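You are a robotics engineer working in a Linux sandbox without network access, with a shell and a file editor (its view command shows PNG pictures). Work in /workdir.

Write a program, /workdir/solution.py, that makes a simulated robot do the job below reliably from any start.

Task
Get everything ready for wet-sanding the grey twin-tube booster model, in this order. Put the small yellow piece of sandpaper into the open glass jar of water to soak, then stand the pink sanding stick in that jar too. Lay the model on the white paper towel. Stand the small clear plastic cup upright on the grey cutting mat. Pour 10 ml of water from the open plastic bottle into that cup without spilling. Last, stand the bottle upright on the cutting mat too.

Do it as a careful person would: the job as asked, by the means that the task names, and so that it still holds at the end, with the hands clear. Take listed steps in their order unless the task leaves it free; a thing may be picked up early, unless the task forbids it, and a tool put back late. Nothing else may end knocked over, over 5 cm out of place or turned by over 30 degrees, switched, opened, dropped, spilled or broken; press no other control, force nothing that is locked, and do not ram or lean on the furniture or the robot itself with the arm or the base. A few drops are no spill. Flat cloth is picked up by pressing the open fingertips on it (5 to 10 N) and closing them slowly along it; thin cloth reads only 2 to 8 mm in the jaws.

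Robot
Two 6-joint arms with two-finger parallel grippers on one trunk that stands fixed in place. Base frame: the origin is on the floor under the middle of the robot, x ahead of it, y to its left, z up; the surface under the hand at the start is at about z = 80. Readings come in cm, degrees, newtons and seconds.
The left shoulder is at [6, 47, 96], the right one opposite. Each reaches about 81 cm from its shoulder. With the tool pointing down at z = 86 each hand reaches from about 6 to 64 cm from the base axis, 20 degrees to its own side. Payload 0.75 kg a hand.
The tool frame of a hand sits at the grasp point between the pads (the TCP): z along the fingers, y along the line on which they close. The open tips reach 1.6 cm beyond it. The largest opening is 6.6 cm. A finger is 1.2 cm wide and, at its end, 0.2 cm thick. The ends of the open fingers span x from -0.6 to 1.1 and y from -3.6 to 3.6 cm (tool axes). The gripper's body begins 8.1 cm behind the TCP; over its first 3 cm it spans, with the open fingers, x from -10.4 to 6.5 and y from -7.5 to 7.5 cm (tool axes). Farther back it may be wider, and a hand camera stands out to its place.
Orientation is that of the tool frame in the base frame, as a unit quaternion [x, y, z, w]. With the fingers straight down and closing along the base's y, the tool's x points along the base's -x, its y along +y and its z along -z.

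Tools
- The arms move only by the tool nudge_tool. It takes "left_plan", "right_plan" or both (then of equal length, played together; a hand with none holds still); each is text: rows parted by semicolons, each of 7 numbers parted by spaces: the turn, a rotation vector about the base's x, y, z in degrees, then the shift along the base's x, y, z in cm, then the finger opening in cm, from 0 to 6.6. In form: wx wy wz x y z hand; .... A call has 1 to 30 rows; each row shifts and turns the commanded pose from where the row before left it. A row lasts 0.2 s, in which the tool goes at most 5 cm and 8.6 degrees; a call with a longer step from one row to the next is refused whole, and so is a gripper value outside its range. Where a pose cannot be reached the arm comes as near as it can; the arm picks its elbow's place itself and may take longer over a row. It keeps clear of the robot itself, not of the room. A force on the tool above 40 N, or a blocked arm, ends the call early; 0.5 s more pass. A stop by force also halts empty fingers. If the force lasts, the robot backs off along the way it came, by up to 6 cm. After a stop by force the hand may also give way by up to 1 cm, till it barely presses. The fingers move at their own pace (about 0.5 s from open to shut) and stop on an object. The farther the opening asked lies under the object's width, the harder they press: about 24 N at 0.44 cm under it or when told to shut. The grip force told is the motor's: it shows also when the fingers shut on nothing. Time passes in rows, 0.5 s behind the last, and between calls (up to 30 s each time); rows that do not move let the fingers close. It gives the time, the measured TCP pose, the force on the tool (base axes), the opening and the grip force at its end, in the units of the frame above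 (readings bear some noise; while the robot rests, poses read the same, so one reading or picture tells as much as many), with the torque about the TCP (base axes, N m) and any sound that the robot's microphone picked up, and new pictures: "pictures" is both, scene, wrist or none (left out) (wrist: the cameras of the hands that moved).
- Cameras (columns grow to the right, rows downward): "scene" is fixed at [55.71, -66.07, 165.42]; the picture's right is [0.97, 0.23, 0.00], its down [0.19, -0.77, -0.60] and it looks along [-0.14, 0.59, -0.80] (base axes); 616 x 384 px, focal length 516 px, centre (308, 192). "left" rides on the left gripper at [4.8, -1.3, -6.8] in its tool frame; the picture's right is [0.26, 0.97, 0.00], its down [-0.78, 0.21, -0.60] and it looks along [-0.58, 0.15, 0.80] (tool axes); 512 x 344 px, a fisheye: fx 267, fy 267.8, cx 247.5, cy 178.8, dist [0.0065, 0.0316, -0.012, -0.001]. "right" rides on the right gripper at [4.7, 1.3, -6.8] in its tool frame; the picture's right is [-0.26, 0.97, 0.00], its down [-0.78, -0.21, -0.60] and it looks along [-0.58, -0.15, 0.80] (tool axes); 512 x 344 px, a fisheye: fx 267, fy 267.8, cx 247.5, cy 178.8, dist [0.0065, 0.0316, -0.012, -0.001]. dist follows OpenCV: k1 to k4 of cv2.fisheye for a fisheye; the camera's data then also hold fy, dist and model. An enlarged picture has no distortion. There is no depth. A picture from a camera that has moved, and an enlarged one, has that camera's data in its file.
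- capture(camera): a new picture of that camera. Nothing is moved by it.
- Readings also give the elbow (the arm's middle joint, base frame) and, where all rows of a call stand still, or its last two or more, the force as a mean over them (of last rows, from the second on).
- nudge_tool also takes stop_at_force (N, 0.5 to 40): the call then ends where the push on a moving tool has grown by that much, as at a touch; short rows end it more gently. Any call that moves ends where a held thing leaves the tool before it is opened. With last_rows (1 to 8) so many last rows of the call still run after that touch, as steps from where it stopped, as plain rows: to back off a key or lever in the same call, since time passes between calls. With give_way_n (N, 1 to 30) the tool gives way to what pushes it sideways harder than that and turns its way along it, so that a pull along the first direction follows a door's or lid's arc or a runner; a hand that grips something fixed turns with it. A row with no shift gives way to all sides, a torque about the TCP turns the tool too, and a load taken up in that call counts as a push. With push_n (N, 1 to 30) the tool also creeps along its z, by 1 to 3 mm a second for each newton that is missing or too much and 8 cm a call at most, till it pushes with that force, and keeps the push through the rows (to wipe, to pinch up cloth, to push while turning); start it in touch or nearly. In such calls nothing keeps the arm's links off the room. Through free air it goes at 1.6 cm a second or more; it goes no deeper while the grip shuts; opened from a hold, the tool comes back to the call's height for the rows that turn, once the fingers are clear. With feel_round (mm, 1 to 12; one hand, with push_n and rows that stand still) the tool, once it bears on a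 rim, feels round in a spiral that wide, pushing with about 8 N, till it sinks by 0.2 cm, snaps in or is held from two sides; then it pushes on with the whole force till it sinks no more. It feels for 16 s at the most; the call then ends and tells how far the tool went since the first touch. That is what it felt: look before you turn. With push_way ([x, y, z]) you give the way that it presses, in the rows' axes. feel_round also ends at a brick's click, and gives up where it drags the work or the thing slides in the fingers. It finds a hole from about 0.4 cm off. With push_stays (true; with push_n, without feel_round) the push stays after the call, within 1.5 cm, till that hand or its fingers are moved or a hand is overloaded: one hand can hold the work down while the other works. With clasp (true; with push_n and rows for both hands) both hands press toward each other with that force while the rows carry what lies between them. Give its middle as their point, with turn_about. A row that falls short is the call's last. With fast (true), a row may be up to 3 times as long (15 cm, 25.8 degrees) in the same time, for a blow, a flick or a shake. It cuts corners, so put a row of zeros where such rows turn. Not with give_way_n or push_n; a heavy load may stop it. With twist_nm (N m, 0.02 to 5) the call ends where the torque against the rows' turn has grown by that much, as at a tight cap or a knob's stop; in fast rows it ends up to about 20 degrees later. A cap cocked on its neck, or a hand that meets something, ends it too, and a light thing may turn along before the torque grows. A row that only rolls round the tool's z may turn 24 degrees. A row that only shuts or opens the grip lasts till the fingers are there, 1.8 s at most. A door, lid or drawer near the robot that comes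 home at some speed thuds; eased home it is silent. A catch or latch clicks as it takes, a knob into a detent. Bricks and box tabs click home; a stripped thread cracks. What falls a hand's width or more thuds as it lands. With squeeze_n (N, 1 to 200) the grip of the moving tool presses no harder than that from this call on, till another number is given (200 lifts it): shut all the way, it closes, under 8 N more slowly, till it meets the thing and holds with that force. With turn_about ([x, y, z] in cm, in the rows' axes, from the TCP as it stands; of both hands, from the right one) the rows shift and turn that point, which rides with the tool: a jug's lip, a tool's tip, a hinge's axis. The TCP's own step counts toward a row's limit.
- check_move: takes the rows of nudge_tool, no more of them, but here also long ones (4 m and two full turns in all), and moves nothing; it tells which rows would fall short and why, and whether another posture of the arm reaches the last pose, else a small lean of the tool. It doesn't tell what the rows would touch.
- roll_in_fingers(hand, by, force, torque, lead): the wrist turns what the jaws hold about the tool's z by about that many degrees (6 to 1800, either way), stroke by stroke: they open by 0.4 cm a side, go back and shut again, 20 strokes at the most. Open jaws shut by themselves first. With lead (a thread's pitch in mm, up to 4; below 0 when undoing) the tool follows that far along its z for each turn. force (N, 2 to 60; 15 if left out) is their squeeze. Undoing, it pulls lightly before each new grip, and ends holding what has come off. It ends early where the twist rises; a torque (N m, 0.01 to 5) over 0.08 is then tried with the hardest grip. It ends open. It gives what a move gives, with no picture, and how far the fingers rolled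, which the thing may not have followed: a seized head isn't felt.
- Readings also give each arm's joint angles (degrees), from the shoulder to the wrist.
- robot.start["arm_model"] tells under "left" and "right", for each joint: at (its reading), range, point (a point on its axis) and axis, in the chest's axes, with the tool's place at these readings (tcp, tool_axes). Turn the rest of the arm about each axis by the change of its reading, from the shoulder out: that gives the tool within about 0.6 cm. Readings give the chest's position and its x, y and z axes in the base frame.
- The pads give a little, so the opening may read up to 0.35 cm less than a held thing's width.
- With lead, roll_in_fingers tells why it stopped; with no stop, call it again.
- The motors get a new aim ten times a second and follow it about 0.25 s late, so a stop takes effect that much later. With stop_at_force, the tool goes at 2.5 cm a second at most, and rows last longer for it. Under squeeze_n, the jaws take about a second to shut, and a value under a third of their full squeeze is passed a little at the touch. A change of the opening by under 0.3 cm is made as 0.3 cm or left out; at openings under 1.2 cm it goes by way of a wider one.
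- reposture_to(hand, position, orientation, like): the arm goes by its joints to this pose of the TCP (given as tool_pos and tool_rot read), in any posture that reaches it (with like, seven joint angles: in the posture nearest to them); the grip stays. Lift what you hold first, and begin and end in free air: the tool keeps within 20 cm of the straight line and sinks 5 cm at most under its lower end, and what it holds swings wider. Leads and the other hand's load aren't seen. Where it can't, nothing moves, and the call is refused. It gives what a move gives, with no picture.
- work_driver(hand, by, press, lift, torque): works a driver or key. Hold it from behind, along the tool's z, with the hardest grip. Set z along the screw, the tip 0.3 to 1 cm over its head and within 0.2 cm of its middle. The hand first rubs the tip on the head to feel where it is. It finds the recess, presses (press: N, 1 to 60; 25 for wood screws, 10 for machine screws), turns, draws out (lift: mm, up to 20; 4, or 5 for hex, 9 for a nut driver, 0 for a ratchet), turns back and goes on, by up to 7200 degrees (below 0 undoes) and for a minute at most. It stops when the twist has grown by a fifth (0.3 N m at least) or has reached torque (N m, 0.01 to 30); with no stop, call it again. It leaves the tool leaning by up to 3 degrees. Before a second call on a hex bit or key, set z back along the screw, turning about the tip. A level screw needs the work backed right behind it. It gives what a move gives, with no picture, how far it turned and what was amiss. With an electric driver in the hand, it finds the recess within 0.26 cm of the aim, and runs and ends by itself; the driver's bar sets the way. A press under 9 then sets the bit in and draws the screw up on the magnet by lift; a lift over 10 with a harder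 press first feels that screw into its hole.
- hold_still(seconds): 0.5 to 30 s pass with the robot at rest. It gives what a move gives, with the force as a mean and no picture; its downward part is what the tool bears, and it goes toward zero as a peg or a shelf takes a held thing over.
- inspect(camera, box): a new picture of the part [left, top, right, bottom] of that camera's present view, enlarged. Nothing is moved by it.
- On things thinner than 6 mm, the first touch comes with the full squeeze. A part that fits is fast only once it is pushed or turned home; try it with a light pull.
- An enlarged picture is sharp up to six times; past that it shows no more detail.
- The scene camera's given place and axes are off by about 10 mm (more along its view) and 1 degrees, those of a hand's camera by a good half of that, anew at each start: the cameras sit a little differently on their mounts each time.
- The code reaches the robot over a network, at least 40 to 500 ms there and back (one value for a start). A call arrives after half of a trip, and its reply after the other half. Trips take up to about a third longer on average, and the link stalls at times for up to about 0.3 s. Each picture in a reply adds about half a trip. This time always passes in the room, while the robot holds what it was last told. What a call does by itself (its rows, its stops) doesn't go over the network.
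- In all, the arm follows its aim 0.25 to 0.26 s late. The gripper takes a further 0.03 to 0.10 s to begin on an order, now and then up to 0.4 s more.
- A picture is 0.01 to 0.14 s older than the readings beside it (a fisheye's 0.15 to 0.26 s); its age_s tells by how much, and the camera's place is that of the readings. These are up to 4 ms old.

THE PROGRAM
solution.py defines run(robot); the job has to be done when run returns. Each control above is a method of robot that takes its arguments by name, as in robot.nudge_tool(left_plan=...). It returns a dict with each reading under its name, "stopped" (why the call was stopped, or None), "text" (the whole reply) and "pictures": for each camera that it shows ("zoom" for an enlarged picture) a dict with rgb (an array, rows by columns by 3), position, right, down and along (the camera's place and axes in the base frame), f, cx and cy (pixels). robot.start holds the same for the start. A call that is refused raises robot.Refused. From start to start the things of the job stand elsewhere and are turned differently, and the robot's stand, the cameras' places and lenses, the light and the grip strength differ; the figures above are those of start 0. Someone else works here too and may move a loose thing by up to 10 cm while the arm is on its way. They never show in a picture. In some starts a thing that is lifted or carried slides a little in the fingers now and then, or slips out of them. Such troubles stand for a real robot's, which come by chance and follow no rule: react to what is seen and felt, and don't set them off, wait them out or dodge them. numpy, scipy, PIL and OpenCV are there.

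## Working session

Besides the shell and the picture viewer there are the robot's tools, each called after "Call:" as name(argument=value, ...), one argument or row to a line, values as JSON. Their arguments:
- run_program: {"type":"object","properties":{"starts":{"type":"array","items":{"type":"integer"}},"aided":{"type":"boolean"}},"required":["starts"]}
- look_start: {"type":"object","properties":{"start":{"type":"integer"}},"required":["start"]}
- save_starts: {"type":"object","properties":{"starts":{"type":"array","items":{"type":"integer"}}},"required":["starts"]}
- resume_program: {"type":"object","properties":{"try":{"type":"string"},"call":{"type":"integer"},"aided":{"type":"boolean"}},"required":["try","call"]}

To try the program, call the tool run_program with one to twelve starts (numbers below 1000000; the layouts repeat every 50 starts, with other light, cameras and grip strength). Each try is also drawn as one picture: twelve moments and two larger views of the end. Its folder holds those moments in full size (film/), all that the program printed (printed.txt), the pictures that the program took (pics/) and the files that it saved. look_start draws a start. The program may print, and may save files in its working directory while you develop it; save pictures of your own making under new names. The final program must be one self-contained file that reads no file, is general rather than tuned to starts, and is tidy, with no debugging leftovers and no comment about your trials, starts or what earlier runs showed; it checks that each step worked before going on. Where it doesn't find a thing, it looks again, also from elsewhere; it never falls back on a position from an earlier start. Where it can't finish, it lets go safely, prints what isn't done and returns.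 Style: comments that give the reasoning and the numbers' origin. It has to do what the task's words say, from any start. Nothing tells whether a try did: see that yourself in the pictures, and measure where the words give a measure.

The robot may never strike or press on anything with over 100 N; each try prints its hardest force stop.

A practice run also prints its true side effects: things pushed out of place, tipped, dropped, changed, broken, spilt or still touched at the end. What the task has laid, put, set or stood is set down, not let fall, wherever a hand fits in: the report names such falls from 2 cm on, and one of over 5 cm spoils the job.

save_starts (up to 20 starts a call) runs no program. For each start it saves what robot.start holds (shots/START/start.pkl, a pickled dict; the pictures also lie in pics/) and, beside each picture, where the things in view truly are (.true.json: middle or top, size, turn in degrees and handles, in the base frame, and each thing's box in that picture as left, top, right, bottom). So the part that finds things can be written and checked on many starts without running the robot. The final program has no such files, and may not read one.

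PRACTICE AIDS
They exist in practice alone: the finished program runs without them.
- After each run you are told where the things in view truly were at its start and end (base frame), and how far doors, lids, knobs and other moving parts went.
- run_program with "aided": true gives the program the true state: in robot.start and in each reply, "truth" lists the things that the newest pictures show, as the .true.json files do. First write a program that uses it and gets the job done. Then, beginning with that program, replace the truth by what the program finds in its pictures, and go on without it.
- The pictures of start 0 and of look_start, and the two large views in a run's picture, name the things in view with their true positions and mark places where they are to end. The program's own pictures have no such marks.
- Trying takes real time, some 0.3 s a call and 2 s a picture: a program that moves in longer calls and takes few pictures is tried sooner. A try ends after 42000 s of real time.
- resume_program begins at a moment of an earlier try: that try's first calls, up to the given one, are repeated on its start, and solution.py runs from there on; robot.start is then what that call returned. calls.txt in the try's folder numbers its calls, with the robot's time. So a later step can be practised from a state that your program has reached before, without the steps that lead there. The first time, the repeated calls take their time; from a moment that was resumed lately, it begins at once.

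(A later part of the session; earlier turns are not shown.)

```bash
cd /workdir/dev; sed -n 1080,1560p final_solution.py
```

```text
                                                        (18, 32, 46), (22, 27, 33))
        axes = leaning(way, lean, roll)
        sight = (axes @ spin(1, -ahead))[..., 2]  # the camera looks toward the tool's -x
        poses = Pose(points[0] - distance[:, None] * sight - axes @ arm.camera.p, axes)
        reached = arm.ease(arm.solve(poses)) > 3
        poses, sight, distance = poses[reached], sight[reached], distance[reached]
        if not reached.any():
            return None
        postures = arm.solve(poses)
        askew = np.abs(np.degrees(np.arccos(-sight[:, 2])) - slant) / 25
        cost = (askew + askew ** 4 + (distance - 22) / 40 + 3 * (1 - arm.sees(poses, points))
                + np.abs(postures - arm.q).max(1) / 400 + (preference(azimuth(-sight)) if preference else 0))
        some = np.argsort(cost)[:1500]
        comfort = self.comfort(arm, [(poses[some], WIDE_OPEN, None, ())])
        other, free = self.other(arm), comfort > 0
        others, tried = np.array([other.q, *sweep]), some[free]
        lines = points[0] - (distance[:, None] * sight)[tried, None] * np.linspace(0.2, 1, 12)[:, None]
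        gaps = np.minimum(clearance(arm.outline(postures[tried]), other.outline(others)) - 2.5,
                          clearance(lines, other.body(others)) - 1.5)
        comfort[free] = np.minimum(comfort[free], gaps / 3)
        k, worth = best_option(comfort, cost[some])
        return postures[some[k]] if worth > IMPOSSIBLE else None

    # -- keeping clear

    def room(self, arm, q, opening, load=None, handled=()):
        """Least distance from the arm and its load (points in the tool frame) to the bench, all on it, and itself.

        Fingers and load may touch what is named as handled.
        """
        tool = arm.tool(q)
        front, back = tool.place(finger_points(opening)), arm.body(q)
        if load is not None:
            front = np.concatenate([front, tool.place(load)], -2)
        both = np.concatenate([front, back], -2)
        gaps = [(back if BENCH in handled else both)[..., 2].min(-1) - TABLE - CLUTTER + 1]
        gaps += [thing.distance(back if name in handled else both).min(-1) for name, thing in self.things.items()]
        gaps += [part.distance(both).min(-1) for part in (STAND, ARM_BASE.at(flat_pose(*arm.shoulder[:2], TABLE)))]
        gaps += [arm.own_gap(q, np.concatenate([front, tool.place(HAND_POINTS)], -2))]
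        return np.min(gaps, 0)

    def comfort(self, arm, stages):
        """For stacks of tool poses that are to follow each other: 1 where all have room and reach to spare,
        0 or less where one touches or cannot be reached. A stage is (poses, opening, load, handled).
        """
        postures = [arm.solve(stage[0]) for stage in stages]
        ease = np.min([arm.ease(q) for q in postures], 0)
        # A thing never sits in the fingers quite as planned: once it is held, 4 degrees of the margin may be used.
        score = np.maximum(ease / 10, (ease + 4) / 50) if arm.held else ease / 10
        score[(np.abs(np.diff(postures, axis=0)) > 70).any((0, 2))] = -1  # a joint would have to go right round
        for q, (_, opening, load, handled) in zip(postures, stages):
            for some in np.array_split(np.flatnonzero(score > 0), 1 + len(score) // 500):
                room = self.room(arm, q[some], opening, load, handled)
                score[some] = np.minimum(score[some], (room - 0.2) / 1.8)
        return np.minimum(score, 1)

    def raised(self, arm, pose, height):
        """The pose lifted to a height, or as near it as the joints allow. It is drawn toward the shoulder as far as
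        the reach asks; within 35 cm of that, reach is never what is lacking.
        """
        inward = at_height(arm.shoulder - pose.p, 0)
        draws = np.outer(np.arange(0, max(norm(inward) - 35, 1), 2), unit(inward))
        enough = min(2, arm.ease(arm.solve(pose)) - 1)
        for z in np.arange(height, pose.p[2], -2):
            lifted = Pose(at_height(pose.p, z) + draws, np.tile(pose.R, (len(draws), 1, 1)))
            fine = arm.ease(arm.solve(lifted)) > enough
            if fine.any():
                return lifted[fine.argmax()]
        return pose

    def spare(self, arm, path):
        """By how much a path of joint angles keeps more than its margin to everything; -inf if it is no way."""
        ease, other = arm.ease(path), self.other(arm)
        if ease.min() < min(0, ease[0], ease[-1]) - 3 or not arm.can_follow(path):
            return -np.inf
        # The arm cuts corners by a centimetre or two; near the ends it goes slowly and needs less.
        room = np.minimum(self.room(arm, path, arm.opening, arm.held and arm.held.points),
                          clearance(arm.outline(path), other.outline(other.q)) - 1.5)
        gone = np.r_[0, np.cumsum(norm(np.diff(arm.tool(path).p, axis=0)))]
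        margin = np.minimum(np.minimum(room[0] + 0.12 * gone, room[-1] + 0.12 * (gone[-1] - gone)) - 0.4, 2.5)
        return (room - margin).min() if (room > np.minimum(margin, 0.3)).all() else -np.inf

    def route(self, arm, start, goal, lowest, upright=False):
        """The lowest way up, across and down (as joint angles) that keeps a margin to everything; or None.

        Where something overhangs one of its ends, as the leaning stick may, it takes a step aside there.
        """
        def ascent(end, aside, height):
            via = end.shifted(aside)
            top = self.raised(arm, via, height)
            return top, np.vstack([arm.solve(end.toward(via, 1.5)), arm.solve(via.toward(top, 1.5))])

        ends, best = [arm.tool(start), arm.tool(goal)], (-np.inf, None)
        steps = 6 * heading(np.arange(0, 360, 45)) + 2 * UP
        for asides in [(0, 0)] + [pair for step in steps for pair in ((step, 0), (0, step))]:
            for height in np.arange(max(lowest, min(end.p[2] for end in ends)), HIGH + 20, 3):
                (up, rise), (over, descent) = (ascent(end, aside, height) for end, aside in zip(ends, asides))
                across = arm.solve(up.toward(over, 1.5)) if upright else np.linspace(rise[-1], descent[-1], 30)
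                path = np.vstack([rise, across, descent[::-1]])
                best = max(best, (self.spare(arm, path), path), key=lambda item: item[0])
                if best[0] >= 0:
                    break
            if best[0] > -0.7:
                break
        return best[1]

    def travel(self, arm, goal, lowest=HIGH - 3, upright=False, pace=1.2):
        path = self.route(arm, arm.q, arm.solve(goal) if isinstance(goal, Pose) else goal, lowest, upright)
        if path is None:
            raise Blocked(f"the {arm.side} arm has no free way")
        arm.follow(path, pace)

    def park(self, arm):
        if np.abs(arm.q - self.parked(arm)).max() > 5:
            self.travel(arm, self.parked(arm), pace=1.4)
            arm.extra_lead /= 2  # it was learnt in another posture

    def park_both(self):
        for arm in self.arms:
            self.park(arm)


# ---------------------------------------------------------------- planning

LOOK_BACK = 10.0  # from this far before a grasp the hand camera sees the thing clear of the fingers
LIFT = 4.0        # things are carried low, in case they slip
BACK_OFF = 7.0    # after letting go; this takes the fingertips 2 cm clear of even the bottle
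TIGHT = -0.25     # a plan that is worth less than this has hardly any room or reach to spare
LIP_ABOVE = 2.0   # over the cup's rim in pouring; the ring hangs 0.4 cm lower, and a dip takes off 0.9 more


def tips_at(point, axes):
    """Tool poses whose lowest fingertip corner (the tips span x from 0 to 0.8) is at the point."""
    corner = np.zeros(axes.shape[:-1]) + [0, 0, TIP]
    corner[..., 0] = np.clip(0.4 - 4 * axes[..., 2, 0], 0, 0.8)
    return Pose(point - (axes @ corner[..., None])[..., 0], axes)


@dataclass
class Grasps:
    """Ways to take a thing: tool poses in its frame, each with a cost, and how the fingers are set."""
    poses: Pose
    cost: np.ndarray
    opening: float
    width: tuple      # what the fingers may read when they hold it
    squeeze: float


def lengthwise_grasps(offsets, height, least_lean):
    """Across a long thing, that far behind its middle, the fingers leaning toward the other end."""
    end, offset, lean, roll = combinations((0, 180), offsets, range(least_lean, 41, 5), (0, 180))
    poses = tips_at(-offset[:, None] * heading(end) + height * UP, leaning(end, lean, roll))
    return poses, (40 - lean) / 60 + (max(offsets) - offset) / 8


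def paper_grasps():
    # Pinched across its curl it folds lengthwise. Taken by one end, at a lean, it can enter the jar
    # end first: flat, its 5.8 cm diagonal would not pass the 5 cm mouth.
    return Grasps(*lengthwise_grasps([1.4], 0.0, 5), 2.6, (0.06, 0.9), 24)


def stick_grasps():
    # Taken near one end at a lean, so that the hand is above the jar and not level when it stands upright.
    return Grasps(*lengthwise_grasps([2.8, 4.6], 0.12, 0), 3.6, (1.4, 2.15), 12)


def model_grasps():
    # Both tubes are wider than the hand, so one finger goes into the 1.4 cm gap between them;
    # with the tips 0.8 cm below the tubes' axes it is 0.6 cm thick there.
    # If it lies far off, the hand takes it nearer one end or comes from the side. From over 15 degrees aside
    # it must go less deep, or the outer finger would meet the mat.
    side, end, lean, roll, offset, aside = combinations((-1, 1), (0, 180), range(0, 51, 10), (0, 180), (0, 3),
                                                        (0, 15, 24))
    axes = spin(0, -side * aside) @ leaning(end, lean, roll)
    grip = np.outer(side, Y) * TUBE_OFFSET + UP * TUBE_HEIGHT - offset[:, None] * heading(end)
    poses = Pose(grip - axes @ [0.4, 0, TIP - 0.8], axes).backed(0.2 * (aside > 15)[:, None])
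    return Grasps(poses, lean / 150 + offset / 5 + aside / 20, 3.85, (2.5, 3.4), 15)


def cup_grasps():
    # By the rim, so that it hangs level; it weighs 0.2 N with its water and is thin.
    toward, lean, roll = combinations(range(0, 360, 15), range(0, 61, 10), (0, 180))
    axes = leaning(toward, lean, roll)
    return Grasps(Pose(UP * (CUP.height - 0.3) - axes @ [0.35, 0, 0.1], axes), lean / 150, 6.4, (3.3, 4.9), 4)


def bottle_grasps():
    # From the side, low on the label and so near the water's weight, with the camera under the hand.
    toward, lean, height = combinations(range(0, 360, 10), (65, 72, 78, 84), (7.0, 8.2))
    axes = leaning(toward, lean)
    return Grasps(Pose(np.outer(height, UP) - axes @ [0.35, 0, -0.3], axes), (90 - lean) / 150 + (height - 7) / 12,
                  WIDE_OPEN, (4.9, 6.45), 18)


def beyond_towel(thing, into_towel):
    """How far a thing sticks out over the towel's edge, for a move (or a stack of them) into the towel's frame."""
    return (np.abs(into_towel.place(thing.points)[..., :2]) - np.array(TOWEL.size[:2]) / 2).max((-1, -2))


def same_wrist(q, other):
    """Whether the hand can go from one posture to the other with only a turn about the vertical."""
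    return (np.abs(q - other)[..., [3, 5]] < 150).all(-1)


def pouring(cup, hold, toward, aside, tilt):
    """The bottle's pose when tilted toward an azimuth, from which the fingers point that far aside.

    Its lip is as low over the cup as its foot allows.
    """
    angle, tilted = np.radians(tilt), spin(2, toward) @ spin(1, tilt)
    foot = BOTTLE.height * np.cos(angle) + (BOTTLE.size[0] / 2 - LIP[0]) * np.sin(angle)
    height = np.maximum(foot + np.interp(tilt, (0, 20, 50, 70), (4.3, 2.5, 2.5, 1.7)), CUP.height + LIP_ABOVE)
    back = np.interp(tilt, (0, 40), (7.0, 0.7))  # the stream leaves the lip forward
    # Unless the fingers point square across, a dip swings the lip sideways while it lowers it by 0.6 cm.
    across = 0.6 / np.tan(np.radians(aside))
    lip = (cup.pose.p + np.multiply.outer(height, UP) - np.asarray(back)[..., None] * heading(toward)
           + np.asarray(across)[..., None] * heading(toward + 90))
    return Pose(lip - tilted @ LIP, tilted @ spin(2, aside - azimuth(hold.R[:, 2])))


class Planner:
    """Chooses grasps and goals. A hold is the tool's pose in the frame of the thing that it holds.

    Each goal comes with its worth: about 1 with room and reach to spare, below IMPOSSIBLE if there is none.
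    """

    def __init__(self, bench):
        self.bench, self.things = bench, bench.things
        self.paper_spots = np.zeros((0, 3))  # where the paper lies in the jar, from the jar's foot
        self.paper_sunk = True
        self.vacant = []                     # places on the bare bench from which things were taken
        self.dead_ends = []                  # arms and tool poses of grasps that led nowhere

    def pick_comfort(self, arm, thing, grasps):
        return self.bench.comfort(arm, [((thing.pose @ grasps.poses).backed(back), grasps.opening, None,
                                         [thing.name, BENCH]) for back in (0, 3, 6, LOOK_BACK)])

    def choose(self, thing, grasps, goal):
        """Worth, arm and hold that are best both for picking up and for goal(arm, hold, posture) afterwards."""
        options = []
        for arm in self.bench.arms:
            comfort, poses = self.pick_comfort(arm, thing, grasps), thing.pose @ grasps.poses
            for tried in (pose for who, pose in self.dead_ends if who is arm):
                comfort[(norm(poses.p - tried.p) < 2) & (norm(turn_vector(poses.R @ tried.R.T)) < 18)] = 0
            options += [(comfort[k] - grasps.cost[k], k, arm) for k in np.flatnonzero(comfort > 0)]
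        best = (IMPOSSIBLE, None, None)
        for rank, (worth, k, arm) in enumerate(sorted(options, key=lambda option: -option[0])):
            if worth <= best[0] or (rank > 40 and best[0] > TIGHT):
                break
            hold = grasps.poses[k]
            worth = min(worth, goal(arm, hold, arm.solve(thing.pose @ hold))[1] - grasps.cost[k])
            if worth > best[0]:
                best = (worth, arm, hold)
        return best

    def place_comfort(self, arm, kind, hold, goals, opening, wrist, handled=()):
        """Comfort of setting a thing down at goals, brought level from a posture, and of drawing the hand back."""
        poses, handled = goals @ hold, [kind.name, BENCH, *handled]
        load = kind.at(hold.inverse()).points
        return same_wrist(arm.solve(poses), wrist) * self.bench.comfort(arm, [
            (poses, opening, load, handled), (poses.shifted(LIFT * UP), opening, load, handled),
            *((poses.backed(back), opening, None, handled) for back in (BACK_OFF / 2, BACK_OFF))])

    def paper_goal(self, arm, hold, _):
        """The paper's pose when its free end hangs steeply into the jar, the fingers in the middle of the mouth."""
        toward, lean, roll = combinations(range(0, 360, 15), range(0, 31, 5), (0, 180))
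        # This deep the fingers, once opened, keep 0.5 cm from the rim. If they strike it, water splashes out.
        poses = (Pose(self.things[JAR.name].pose.p + JAR.height * UP, leaning(toward, lean, roll))
                 @ flat_pose(-0.3, 0, np.interp(lean, (0, 30), (2.0, 1.0)) - TIP))
        comfort = self.bench.comfort(arm, [(poses.shifted(up * UP), 2.5, None, [JAR.name, PAPER.name])
                                           for up in (0, 4, 9)])
        goals = poses @ hold.inverse()
        # The fingers leant toward the free end when they took it.
        slope = np.degrees(np.arcsin(-goals.R[:, 2, 0] * np.sign(hold.R[0, 2])))
        k, worth = best_option(comfort * (slope > 15), np.maximum(55 - slope, 0) / 40 + lean / 150)
        return goals[k], worth

    def stick_goal(self, arm, hold, _):
        """The stick's pose leaning in the jar, a little steeper than it comes to rest there (33 degrees)."""
        jar, lower = self.things[JAR.name], -np.sign(hold.p[0])
        toward, lean = combinations(range(0, 360, 10), (-24, 24))
        axes = spin(2, toward) @ spin(1, 90 + lean) @ spin(2, 90 - 90 * lower)
        aside = heading(toward) * np.sign(lean)[:, None]
        foot = jar.pose.p - 1.5 * aside + (JAR_FLOOR + 0.2) * UP
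        goals = Pose(foot - axes @ [lower * STICK.size[0] / 2, 0, STICK.height / 2], axes)
        poses = goals @ hold
        comfort = self.bench.comfort(arm, [(stage, 3.6, None, [STICK.name]) for stage in (
            poses, poses.backed(BACK_OFF), poses.shifted(1.5 * aside + 11 * UP))])
        # Its top should stay out of the way of the hands that come for the other things.
        # Its foot is better off beside the paper than on it, unless that has yet to be pushed under.
        top = jar.pose.p + 5.5 * aside
        crowding = sum(np.maximum(1 - norm((top - self.things[kind.name].pose.p)[:, :2]) / 18, 0)
                       for kind in (CUP, BOTTLE, MODEL))
        on_paper = (norm((self.paper_spots + 1.5 * aside[:, None])[..., :2]) < 1).sum(1) / 80
        on_paper = on_paper if self.paper_sunk else 1 - on_paper
        k, worth = best_option(comfort, crowding / 2 + on_paper / 2 + (1 + poses.R[:, 2, 2]) / 4)
        return goals[k], worth

    def model_place(self, goals, costs, arm, hold, wrist):
        k, worth = best_option(self.place_comfort(arm, MODEL, hold, goals, 3.9, wrist, [TOWEL.name]), costs)
        return goals[k], worth

    def model_goal(self, arm, hold, wrist):
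        """Squarely in the towel's middle if the reach allows; at any rate half a centimetre inside its edges."""
        end, askew, along, across = combinations((0, 180), range(-20, 21, 10), (-2, 0, 2), (-3, -1.5, 0, 1.5, 3))
        places = flat_pose(along, across, 0.1, end + askew)
        fits = beyond_towel(MODEL.at(flat_pose(0, 0, 0)), places) < -0.5
        costs = np.abs(askew) / 50 + np.abs(along) / 8 + np.abs(across) / 10
        return self.model_place(self.things[TOWEL.name].pose @ places[fits], costs[fits], arm, hold, wrist)

    def mat_poses(self, inside, along, yaw=0.0):
        """Poses on the mat, that far inside the long edge that faces the robot and that far along from its middle."""
        facing = -np.sign(self.bench.mat.p @ self.bench.mat.R[:, 0])
        return self.bench.mat @ flat_pose(facing * (MAT_HALF[0] - inside), along, 0, yaw)

    def mat_spots(self):
        """Places for a vessel on the mat's near half, and what each costs: well inside its edges is best."""
        inside, along = combinations(np.arange(3.3, 16, 1.6), np.linspace(-19.4, 19.4, 25))
        return self.mat_poses(inside, along).p, 0.25 * (inside < 4) + 0.25 * (np.abs(along) > MAT_HALF[1] - 6)

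    def vessel_goal(self, kind, spots, costs, arm, hold, wrist):
        """The best of these spots, and the vessel's turn there."""
        spot, aside = combinations(range(len(spots)), range(-60, 61, 10))
        spots, costs = spots[spot.astype(int)], costs[spot.astype(int)]
        goals = Pose(spots, spin(2, azimuth(spots - arm.shoulder) + aside - azimuth(hold.R[:, 2])))
        k, worth = best_option(self.place_comfort(arm, kind, hold, goals, WIDE_OPEN, wrist), costs)
        return goals[k], worth

    def cup_goal(self):
        """The goal function for the cup. Both arms must reach it there, one to pour and one to watch."""
        spots, costs = self.mat_spots()
        strains = []
        for arm in self.bench.arms:
            # Beyond 66 cm from the shoulder the ways to tilt the bottle run out, beyond 74 cm the views from above.
            far, other_far = (norm((spots - one.shoulder)[:, :2]) for one in (arm, self.bench.other(arm)))
            ways = (self.pick_comfort(arm, self.things[BOTTLE.name], bottle_grasps()) > 0.5).sum()
            strains.append((np.maximum(far - 66, 0) + np.maximum(other_far - 74, 0)) / 4 + far / 100
                           + 0.8 * max(1 - ways / 40, 0))
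        costs = costs + np.min(strains, 0)
        best = np.argsort(costs)[:24]
        return partial(self.vessel_goal, CUP, spots[best], costs[best] - costs.min())

    def bottle_goal(self, arm, hold, wrist):
        spots, costs = self.mat_spots()
        gap = self.things[CUP.name].distance(spots)
        best = np.argsort(np.where(gap > 4.8, norm(spots - arm.shoulder) + gap, np.inf))[:12]
        return self.vessel_goal(BOTTLE, spots[best], costs[best], arm, hold, wrist)

    def relay_goal(self, thing, grasps, goal):
        """The goal function for a thing that no hand can well take to its goal at once: of the places known to be
        free, the best one to go on from. A vessel fits where other things have been, the model only on the mat.
        """
        stops = (flat_pose(*np.transpose(self.vacant)) if thing.profile
                 else self.mat_poses(*combinations((5, 8), range(-12, 13, 4), (50, 90, 130))))
        costs = np.zeros(len(stops.p))
        for k in range(len(costs)):
            self.things[thing.name] = thing.at(stops[k])
            costs[k] = 1 - self.choose(self.things[thing.name], grasps, goal)[0]
        self.things[thing.name] = thing
        if thing.profile:
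            return partial(self.vessel_goal, thing, stops.p, costs)
        stop, end = combinations(range(len(costs)), (0, 180)).astype(int)
        return partial(self.model_place, stops[stop] @ flat_pose(0, 0, 0, end), costs[stop])

    def pour_goal(self, arm, hold, wrist):
        """The azimuth toward which to tilt the bottle, and how far aside from that the fingers point."""
        # Tilted mostly sideways the bottle lies on a finger and cannot swing between the pads,
        # and the hand's roll alone can dose the water.
        toward, aside = combinations(range(0, 360, 10), (-90, -75, -60, -45, 45, 60, 75, 90))
        load, stages = BOTTLE.at(hold.inverse()).points, []
        for tilt in (0, 20, 40, 60, 75, 85, 96):
            poses = pouring(self.things[CUP.name], hold, toward, aside, tilt) @ hold
            stages += [(poses, WIDE_OPEN, None, [BOTTLE.name]),
                       (poses, WIDE_OPEN, load, [BOTTLE.name, CUP.name, BENCH])]
        comfort = self.bench.comfort(arm, stages) * same_wrist(arm.solve(stages[0][0]), wrist)
        # The other hand sees best into the cup if the bottle is tilted toward it.
        away = np.abs(wrap(toward - azimuth(self.bench.other(arm).shoulder - self.things[CUP.name].pose.p))) / 180
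        k, worth = best_option(np.minimum(comfort, 1 - 0.65 * away), (90 - np.abs(aside)) / 150)
        return (toward[k], aside[k]), worth

    def pour_and_stand(self, arm, hold, wrist):
        goal, worth = self.bottle_goal(arm, hold, wrist)
        if worth > IMPOSSIBLE:
            worth = min(worth + 0.3, self.pour_goal(arm, hold, wrist)[1])
        return goal, worth


# ---------------------------------------------------------------- looking

# The robot may stand anywhere along the bench, so in these three y counts from the mat's middle.
WORK_AREA = ((21, 76), (-41, 49))  # x from the robot's stand to the end of its reach; y as far as the work extends
TILES = list(itertools.product((34, 58), (-25, -2, 21, 39)))  # middles of overlapping close-ups that cover it
# Where the hands look down for what the scene camera does not show. The second sweep fills the first one's gaps.
SWEEPS = ([(44, 25), (38, -19), (36, 5), (58, 3)], [(30, 33), (56, 29), (28, 17), (28, -7), (48, -7), (56, -25)])
UNSEEN = Thing("things not yet seen", (200, 200, BOTTLE.height), pose=flat_pose(0, 0, TABLE))
DISPLACED = 12.0  # someone may move a thing by 10 cm


def around(thing, reach):
    return [(middle - reach, middle + reach) for middle in thing.pose.p[:2]]


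class Lookout:
    """Keeps bench.things in line with what the cameras show."""

    def __init__(self, bench):
        self.bench, self.things = bench, bench.things

    def floor(self, x, y):
        local = (np.stack(np.broadcast_arrays(x, y, MAT_TOP), -1) - self.bench.mat.p) @ self.bench.mat.R
        return np.where((np.abs(local[..., :2]) < MAT_HALF).all(-1), MAT_TOP, TABLE)

    def place(self, x, y, yaw):
        return flat_pose(x, y, self.floor(x, y), yaw)

    def views(self, point, radius):
        """Close-ups from where the cameras are. A hand camera's aim is good to 0.6 degrees, so only near ones count."""
        return self.bench.close_ups(point, radius,
                                    [SCENE] + [arm for arm in self.bench.arms if norm(arm.pose.p - point) < 35])

    def from_above(self, point, radius, slant=10):
        """A close-up by the nearest free hand's camera, which is brought over a point for it; none if it cannot be."""
        arm = min(self.bench.arms, key=lambda arm: (arm.held is not None, norm(point - arm.shoulder)))
        if not self.bench.other(arm).held:
            self.bench.park(self.bench.other(arm))
        wanted = point + np.vstack([circle(share * radius, 0, 8) for share in (0, 0.35, 0.7)])
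        posture = self.bench.viewpoint(arm, wanted, slant)
        if posture is None or self.bench.route(arm, arm.q, posture, HIGH - 3) is None:
            return []
        arm.opening = WIDE_OPEN
        self.bench.travel(arm, posture)
        arm.rest()
        return self.bench.close_ups(point, radius, [arm])

    def search(self, kind, views, area, ruled_out=()):
        """The thing where these views show it best in an area (x and y ranges), and the evidence for it."""
        gap = 0.7 if kind.size[0] > 20 else 0.5
        yaws = np.arange(-90, 90, 2 * gap * kind.turning) if kind.turning else np.zeros(1)
        yaws += azimuth(kind.pose.R[:, 0]) if kind.pose else 0  # its two ends look alike, so keep them as they were
        tried = combinations(*(np.arange(low, high, 2 * gap if kind.turning else gap) for low, high in area), yaws).T
        for point in ruled_out:
            tried = tried[norm(tried[:, :2] - point[:2]) > 3]
        # The water in one vessel must not be taken for another's.
        vessels = [thing for name, thing in self.things.items() if thing.profile and name != kind.name]
        views = [(view if kind.name == BOTTLE.name else without_blue(view)).without(vessels) for view in views]
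        best, sure = fit_outline(views, kind.outline, self.place, tried, (1, 1, kind.turning), (gap, 0.25, 0.12), 5)
        return kind.at(self.place(*best)), sure

    def refine(self, thing, views, gaps=(0.25, 0.12)):
        """The same within a centimetre of where it is taken to be."""
        start = (*thing.pose.p[:2], azimuth(thing.pose.R[:, 0]))
        best, sure = fit_outline(views, thing.outline, self.place, start, (1, 1, thing.turning), gaps)
        return thing.at(self.place(*best)), sure

    def track(self, kind, views, trim=True):
        """Follow a thing that was moved, or else trim its place; whether these views show it is returned."""
        thing = self.things[kind.name]
        views = [view for view in views if thing.sight(view)[2] < -0.3]  # a grazing look does not tell the distance
        stayed, for_stayed = self.refine(thing, views)
        moved, for_moved = self.search(thing, views, around(thing, DISPLACED))
        if for_moved > 1.2 * max(thing.sure, for_stayed):
            print(f"the {kind.name} is {norm(moved.pose.p - thing.pose.p):.1f} cm from where it was taken to be")
            self.things[kind.name] = moved
            return True
        if for_stayed > 0.85 * thing.sure:
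            self.things[kind.name] = stayed if trim else thing
            return True
        # Half hidden or in glare it shows less, but still more than any other place does.
        return for_stayed > max(0.55 * thing.sure, 0.9 * for_moved)

    def glance(self, point, kind=None, arm=None):
        """Look round a point from where the cameras are, for the tall things and for this one.

        The camera of the arm that is to handle it moves with the fingers, so it has the last word, except on
        the distance along its line of sight.
        """
        views = self.views(point, 17)
        for tall in (BOTTLE, JAR):
            if tall.name in self.things and tall is not kind:
                self.track(tall, views, trim=False)
        seen = kind is not None and self.track(kind, views)
```

```bash
cd /workdir/dev; sed -n 1560,1640p final_solution.py; echo ...........; sed -n '/^class Job/,$p' final_solution.py | head -430; grep -n "^# -----" final_solution.py
```

```text
        seen = kind is not None and self.track(kind, views)
        if kind and arm:
            thing = self.things[kind.name]
            own = self.bench.close_ups(thing.middle, norm(thing.size) / 2 + 1.5, [arm])
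            close, for_close = self.refine(thing, own, (0.25, 0.12, 0.07))
            if for_close > 0.85 * thing.sure:
                sight = thing.sight(own[0])
                self.things[kind.name] = close.at(close.pose.shifted(
                    (thing.pose.p - close.pose.p) @ sight * at_height(sight, 0)))
                return True
        return seen

    def discover(self, kind, views, area):
        """Whether these views show a thing. The likeliest places get a closer look, unless one is beyond doubt."""
        ruled_out = []
        for _ in range(3):
            found, sure = self.search(kind, views, area, ruled_out)
            if sure < 0.6 * kind.sure:
                break
            if sure < 1.3 * kind.sure:
                closer = self.from_above(found.middle, norm(kind.size) / 2 + 3)
                found, sure = self.search(found, views + closer, around(found, 5))
            if sure > 1.2 * kind.sure:
                self.things[kind.name] = found
                return True
            ruled_out.append(found.pose.p)
        return False

    def survey(self, kinds):
        """Find things anywhere in reach. Meanwhile the hands stay above the tallest."""
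        self.bench.park_both()
        self.things[UNSEEN.name] = UNSEEN
        along = np.array([0, self.bench.mat.p[1]])
        area = WORK_AREA + along[:, None]
        views = self.bench.close_ups(at_height(area.mean(1), TABLE), 45, [SCENE])
        for tile in TILES:
            views += self.bench.close_ups(at_height(tile + along, TABLE + 3), 18, [SCENE])
        try:
            for sweep in ([], *SWEEPS):
                for spot in sweep:
                    views += self.from_above(at_height(spot + along, TABLE + 3), 17)
                kinds = [kind for kind in kinds if not self.discover(kind, views, area)]
                if not kinds:
                    return
        finally:
            del self.things[UNSEEN.name]
        raise Trouble("not to be seen: " + ", ".join(kind.name for kind in kinds))

    def find(self, kind):
        """Look for a thing from above where it was last, from the side, and failing that everywhere."""
        thing, views = self.things[kind.name], []
        for slant in (10, 35):
            views += self.from_above(thing.middle, 17, slant) + self.bench.close_ups(thing.middle, 17, [SCENE])
            if self.track(kind, views):
                return
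        self.survey([thing])

    def confirm(self, kind):
        self.bench.park_both()
        if not self.glance(self.things[kind.name].middle, kind):
            self.find(kind)

    def gauge(self, arm):
        """See how the held thing sits now: it may slide along its length and swing between the pads.

        The bottle's ring does not tell a swing about the pads from a slip along the fingers. A swing about its
        foot lies halfway between the two. The stick's sides fit many poses about as well, so its hold is only
        given up for one that fits far better.
        """
        held, tool = arm.held, arm.pose
        length, pivot = held.pose.R[:, np.argmax(held.size)], held.pose.p * bool(held.profile)

        def shifted(slide, swing):
            return Pose(pivot, spin(1, swing)) @ held.pose.shifted(np.multiply.outer(slide, length) - pivot)

        views = self.views((tool @ held.pose).place(held.outline[0].points).mean(0), 9 if held.profile else 13)
        fit = partial(fit_outline, views, held.outline, lambda *numbers: tool @ shifted(*numbers), steps=(1, 5))
        stayed, for_stayed = fit((0, 0), gaps=(0.12, 0.12))
        moved, for_moved = fit(combinations(np.arange(-7, 7.1, 0.5), np.arange(-28, 29, 2)).T,
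                               gaps=(0.4, 0.25, 0.12), peaks=2)
        if for_moved > max(held.sure, 1.2 * for_stayed):
...........
class Job:
    def __init__(self, robot):
        self.bench = Bench(robot)
        self.things = self.bench.things
        self.lookout, self.planner = Lookout(self.bench), Planner(self.bench)
        self.pour = Pour(self.lookout, self.planner)
        self.grasps = self.origin = None  # of the thing that was last picked up
        self.plan = None                  # the arm and the tool pose of the last grasp that was set out for
        self.cup_spot = np.zeros(3)       # where the cup was stood, in reach of both arms

    def changed(self, planned):
        """Whether anything has turned out to be elsewhere than a plan took it to be."""
        return any(self.things[name].strayed(thing) > 1.5 for name, thing in planned.items())

    # -- picking up

    def approach(self, arm, kind, hold, trusting):
        """Bring the hand near its grasp in stages, looking again at each. False if a new plan is needed."""
        planned = dict(self.things)
        for back, height in ((LOOK_BACK, HIGH - 3), (LOOK_BACK, 0), (NEAR, 0)):
            pose = self.bench.raised(arm, (self.things[kind.name].pose @ hold).backed(back), height)
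            if back == NEAR:
                arm.line(pose, 0.6)
            else:
                self.bench.travel(arm, pose, height)
            arm.rest()
            seen = self.lookout.glance(self.things[kind.name].middle, kind, arm)
            lost = not (seen or trusting or height)
            if lost or self.changed(planned):
                arm.line(arm.pose.backed(LOOK_BACK - back), 0.6)
                if lost:
                    self.lookout.find(kind)
                return False
        return True

    def close_on(self, arm, thing, hold):
        pose = thing.pose @ hold
        arm.line(pose.backed(2.5), 0.4)
        arm.settle(pose.backed(2.5))
        arm.line(pose, 0.3, free=False)
        if norm(arm.pose.p - pose.p) > 0.9:
            arm.line(pose.backed(NEAR), 0.4, free=False)
            raise Trouble(f"the fingers were held up on their way round the {thing.name}")
        if thing.name != PAPER.name:
            arm.grip(0, 6, squeeze_n=self.grasps.squeeze)
            return
        # Flat stuff comes up if the fingertips press on it while they close slowly.
        for opening in (2.6, 2.3, 2.0, 1.6, 1.2, 0):
            try:
                arm.grip(opening, 2, push_n=5, push_way=[0, 0, -1])
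            except Trouble:
                pass  # as the paper folds the grip slackens, which the robot takes for a loss; the width will tell

    def holds(self, arm):
        return self.grasps.width[0] < arm.width < self.grasps.width[1]

    def take(self, kind, grasps, goal, relay=True):
        """Pick a thing up so that it can be brought to goal(arm, hold, posture); the arm is returned."""
        trusting = False
        for _ in range(2 * TRIES):
            thing = self.things[kind.name]
            worth, arm, hold = self.planner.choose(thing, grasps, goal)
            if relay and worth < TIGHT and kind.name not in (PAPER.name, STICK.name):
                aside, relay = self.planner.relay_goal(thing, grasps, goal), False
                if self.planner.choose(thing, grasps, aside)[0] > worth + 0.2:
                    self.set_down(self.take(kind, grasps, aside, False), aside)
                    continue
            if arm is None:
                raise Trouble(f"no hand can get at the {kind.name}")
            self.plan = arm, thing.pose @ hold
            self.bench.park(self.bench.other(arm))
            arm.opening = grasps.opening
            if self.approach(arm, kind, hold, trusting):
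                break
            trusting = self.things[kind.name].strayed(thing) < 1.5
        else:
            raise Trouble(f"the {kind.name} does not stay where it is seen")
        self.grasps, self.origin = grasps, self.things[kind.name]
        self.close_on(arm, self.origin, hold)
        if kind is PAPER:  # it slides along with the pressing fingertips, and its sides hang below them
            arm.held = FOLDED_PAPER.at(hold.inverse() @ flat_pose(0, 0, -0.45))
        else:
            arm.held = self.origin.at(arm.pose.inverse() @ self.origin.pose)
        del self.things[kind.name]
        if self.holds(arm):
            arm.line((self.origin.pose @ hold).shifted(LIFT * UP), 0.4, free=kind is not PAPER)
            if kind is PAPER:
                arm.take_stock()  # the pressing has shifted the commanded pose by an unknown amount
        self.check_hold(arm)
        return arm

    def check_hold(self, arm):
        arm.rest()
        if not self.holds(arm):
            raise Trouble(f"the {arm.held.name} is not in the fingers, which read {arm.width:.2f} cm")
        if arm.held.name in (STICK.name, BOTTLE.name):
            self.lookout.gauge(arm)

    # -- putting down

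    def carry(self, arm, goal, before, target=None):
        """Bring the held thing to before(its pose at the goal), till a look there changes nothing.

        Its pose at the goal is returned. That goes with the target, if there is one.
        """
        trusting = target is not JAR  # the hand often hides the towel, and a miss there does no harm
        for _ in range(TRIES):
            planned, held = dict(self.things), arm.held
            pose, worth = goal(arm, arm.hold, arm.q)
            if worth < IMPOSSIBLE:
                raise Blocked(f"the {held.name} cannot be brought to its place as it is held")
            self.bench.travel(arm, before(pose) @ arm.hold, lowest=0, pace=0.7,
                              upright=held.name not in (PAPER.name, STICK.name))
            self.check_hold(arm)
            seen = self.lookout.glance(self.things[target.name].middle if target else pose.p, target, arm)
            if not (seen or trusting):
                # Get out of the way, and let the other cameras look.
                self.bench.travel(arm, self.origin.pose.shifted(LIFT * UP) @ arm.hold, lowest=0, pace=0.7)
                self.lookout.find(target)
                self.bench.park(self.bench.other(arm))
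                trusting = not self.changed(planned)
            elif not self.changed(planned) and arm.held.strayed(held) < 1.5:
                return self.things[target.name].pose @ planned[target.name].pose.inverse() @ pose if target else pose
        raise Trouble(f"the place for the {arm.held.name} keeps changing")

    def let_go(self, arm, opening):
        thing, arm.held = arm.load, None
        arm.grip(opening, 4)
        self.things[thing.name] = thing
        arm.line(arm.pose.backed(BACK_OFF), 0.5, free=False)

    def set_down(self, arm, goal, target=None):
        pose = self.carry(arm, goal, lambda pose: pose.shifted(LIFT * UP), target)
        arm.line(pose.shifted(2 * UP) @ arm.hold, 0.4)
        arm.line(pose.shifted(-0.2 * UP) @ arm.hold, 0.2, free=False)
        name = arm.held.name
        self.let_go(arm, self.grasps.opening)
        self.things[name] = self.things[name].at(pose)

    def put_in_jar(self, arm, goal, opening):
        def over_mouth(pose):
            """From here a straight line to the pose takes the lower end through the middle of the mouth."""
            length, _, height = arm.held.size
            end = pose.p + pose.R @ [-np.sign(pose.R[2, 0]) * length / 2, 0, height / 2]
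            to_mouth = self.things[JAR.name].pose.p + JAR.height * UP - end
            return pose.shifted(to_mouth * (1 + 2.0 / to_mouth[2]))

        for _ in range(TRIES):
            pose = self.carry(arm, goal, over_mouth, JAR)
            held, above, inside = arm.held, over_mouth(pose) @ arm.hold, pose @ arm.hold
            arm.settle(above, 0.15)
            arm.line(inside, 0.3, free=False)
            if held.name == STICK.name:  # if its foot has met the rim, it has slid up between the fingers
                arm.rest()
                self.lookout.gauge(arm)
            if arm.pose.p[2] - inside.p[2] < 0.8 and arm.held.strayed(held) < 2.5:
                self.let_go(arm, opening)
                return
            arm.line(above, 0.3, free=False)
            if held.name == STICK.name:  # only a fresh grasp makes sure how it sits
                break
        raise Trouble(f"the {arm.held.name} is held up on its way into the jar")

    def put_back(self, arm):
        """Set the held thing down where it was taken from, or failing that right where it is."""
        try:
            self.set_down(arm, lambda *_: (self.origin.pose, 1))
        except Trouble:
            if arm.held:
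                load = arm.load
                drop = load.points[:, 2].min() - self.lookout.floor(*load.pose.p[:2])
                arm.line(arm.pose.shifted(-drop * UP), 0.2, free=False)
                self.let_go(arm, self.grasps.opening)

    def recover(self):
        """Leave both hands empty and parked."""
        for arm in sorted(self.bench.arms, key=lambda arm: arm.held is not None):
            if arm.held:
                arm.rest()
                if self.holds(arm):
                    self.put_back(arm)
                else:
                    below = arm.load.pose.p
                    self.let_go(arm, self.grasps.opening)
                    self.things[self.origin.name] = self.origin.at(Pose(at_height(below, TABLE), self.origin.pose.R))
            arm.take_stock()
            self.bench.park(arm)

    # -- the steps, each followed by its check

    def soak_paper(self):
        arm = self.take(PAPER, paper_grasps(), self.planner.paper_goal)
        self.planner.vacant.append(self.origin.pose.p)
        self.put_in_jar(arm, self.planner.paper_goal, 1.2)

    def paper_soaks(self):
        spots, sunk = self.lookout.paper_in_jar()
        if spots is None:
            return False
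        if not sunk:
            print("the sandpaper is in the jar, but not all of it is under water")
        self.planner.paper_spots, self.planner.paper_sunk = spots, sunk
        del self.things[PAPER.name]
        return True

    def stand_stick(self):
        arm = self.take(STICK, stick_grasps(), self.planner.stick_goal)
        self.planner.vacant.append(self.origin.pose.p)
        self.put_in_jar(arm, self.planner.stick_goal, self.grasps.opening)

    def stick_stands(self):
        stick = self.lookout.stick_in_jar()
        if stick:
            self.things[STICK.name] = stick
        return stick is not None

    def lay_model(self):
        self.set_down(self.take(MODEL, model_grasps(), self.planner.model_goal), self.planner.model_goal, TOWEL)

    def model_lies(self):
        self.lookout.confirm(MODEL)
        self.lookout.glance(self.things[TOWEL.name].middle, TOWEL)
        return beyond_towel(self.things[MODEL.name], self.things[TOWEL.name].pose.inverse()) < 0.5

    def stand_cup(self):
        goal = self.planner.cup_goal()
        arm = self.take(CUP, cup_grasps(), goal)
        self.planner.vacant.append(self.origin.pose.p)
        self.set_down(arm, goal)
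        self.cup_spot = self.things[CUP.name].pose.p

    def on_mat(self, kind):
        self.lookout.confirm(kind)
        on_mat = self.bench.mat.inverse().place(self.things[kind.name].points)
        return (np.abs(on_mat[:, :2]) < MAT_HALF + 0.3).all()

    def pour_and_stand_bottle(self):
        pours = self.pour.lacking
        if pours and not (self.on_mat(CUP) and norm(self.things[CUP.name].pose.p - self.cup_spot) < 3):
            self.attempt(CUP, self.stand_cup, partial(self.on_mat, CUP))
        arm = self.take(BOTTLE, bottle_grasps(), self.planner.pour_and_stand if pours else self.planner.bottle_goal)
        if pours:
            self.fill_cup(arm)
        self.set_down(arm, self.planner.bottle_goal)

    def fill_cup(self, arm):
        for _ in range(TRIES):
            if arm.hold.p[2] > LABEL_TOP:
                raise Trouble("the bottle has slid too far down in the fingers")
            planned, held = dict(self.things), arm.held
            self.pour.take_places(arm)
            self.check_hold(arm)
            if not self.lookout.glance(self.things[CUP.name].middle, CUP, self.pour.watcher):
                raise Trouble("the cup is not to be seen where it was")
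            if not self.changed(planned) and arm.held.strayed(held) < 1.5:
                break
        else:
            raise Trouble("the place for pouring keeps changing")
        self.pour.run()
        self.bench.park(self.pour.watcher)

    def attempt(self, kind, step, done):
        """Do a step till its check holds, tidying up and looking for the thing anew after each mishap."""
        for _ in range(TRIES):
            try:
                step()
            except Trouble as trouble:
                print(f"trying again, as {trouble}")
                if isinstance(trouble, Blocked) and self.plan:
                    self.planner.dead_ends.append(self.plan)
                self.recover()
            if done():
                return
            self.lookout.find(kind)
        raise Trouble(f"{TRIES} tries with the {kind.name} failed")

    def steps(self):
        """For each step: the thing, how it is done, and its check."""
        return [(PAPER, self.soak_paper, self.paper_soaks),
                (STICK, self.stand_stick, self.stick_stands),
                (MODEL, self.lay_model, self.model_lies),
                (CUP, self.stand_cup, partial(self.on_mat, CUP)),
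                (BOTTLE, self.pour_and_stand_bottle, lambda: self.on_mat(BOTTLE) and not self.pour.lacking)]

    def work(self, left):
        """Do the steps that are left, striking each off. What stands loose is checked once more at the end."""
        for step in self.steps()[-len(left):]:
            self.attempt(*step)
            print("done:", left.pop(0))
        left.append("the last check")
        for kind, step, done in self.steps()[2:]:
            if not done():
                self.attempt(kind, step, done)
        left.clear()


def run(robot):
    left = ["sandpaper into the jar", "sanding stick into the jar", "model onto the towel", "cup onto the mat",
            "10 ml into the cup, bottle onto the mat"]
    job = None
    try:
        job = Job(robot)
        job.bench.calibrate()
        job.lookout.survey([BOTTLE, JAR, CUP, MODEL, STICK, PAPER, TOWEL])
        job.work(left)
    except (Trouble, robot.Refused) as trouble:
        print(f"giving up, as {trouble}\nnot done: " + "; ".join(left))
    try:
        if job:
            job.recover()
    except (Trouble, robot.Refused) as trouble:
        print(f"the hands could not be cleared, as {trouble}")
27:# ---------------------------------------------------------------- geometry
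140:# ---------------------------------------------------------------- pictures
234:# ---------------------------------------------------------------- the mat as a ruler
357:# ---------------------------------------------------------------- one arm
651:# ---------------------------------------------------------------- outlines in pictures
791:# ---------------------------------------------------------------- the things
926:# ---------------------------------------------------------------- robot and bench together
1202:# ---------------------------------------------------------------- planning
1467:# ---------------------------------------------------------------- looking
1681:# ---------------------------------------------------------------- pouring
1839:# ---------------------------------------------------------------- the job
```

```bash
cd /workdir/dev; cp final_solution.py ../solution.py; cp final_solution.py old/solution_053.py; python3 -m py_compile ../solution.py; python3 -m pyflakes ../solution.py 2>&1 | head; md5sum ../solution.py; grep -n "note(\|open(\|pickle\|truth" ../solution.py
```

```text
python3.13: No module named pyflakes
77cf7baf2b30c06e8cc5e5de3e257dc1  ../solution.py
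```

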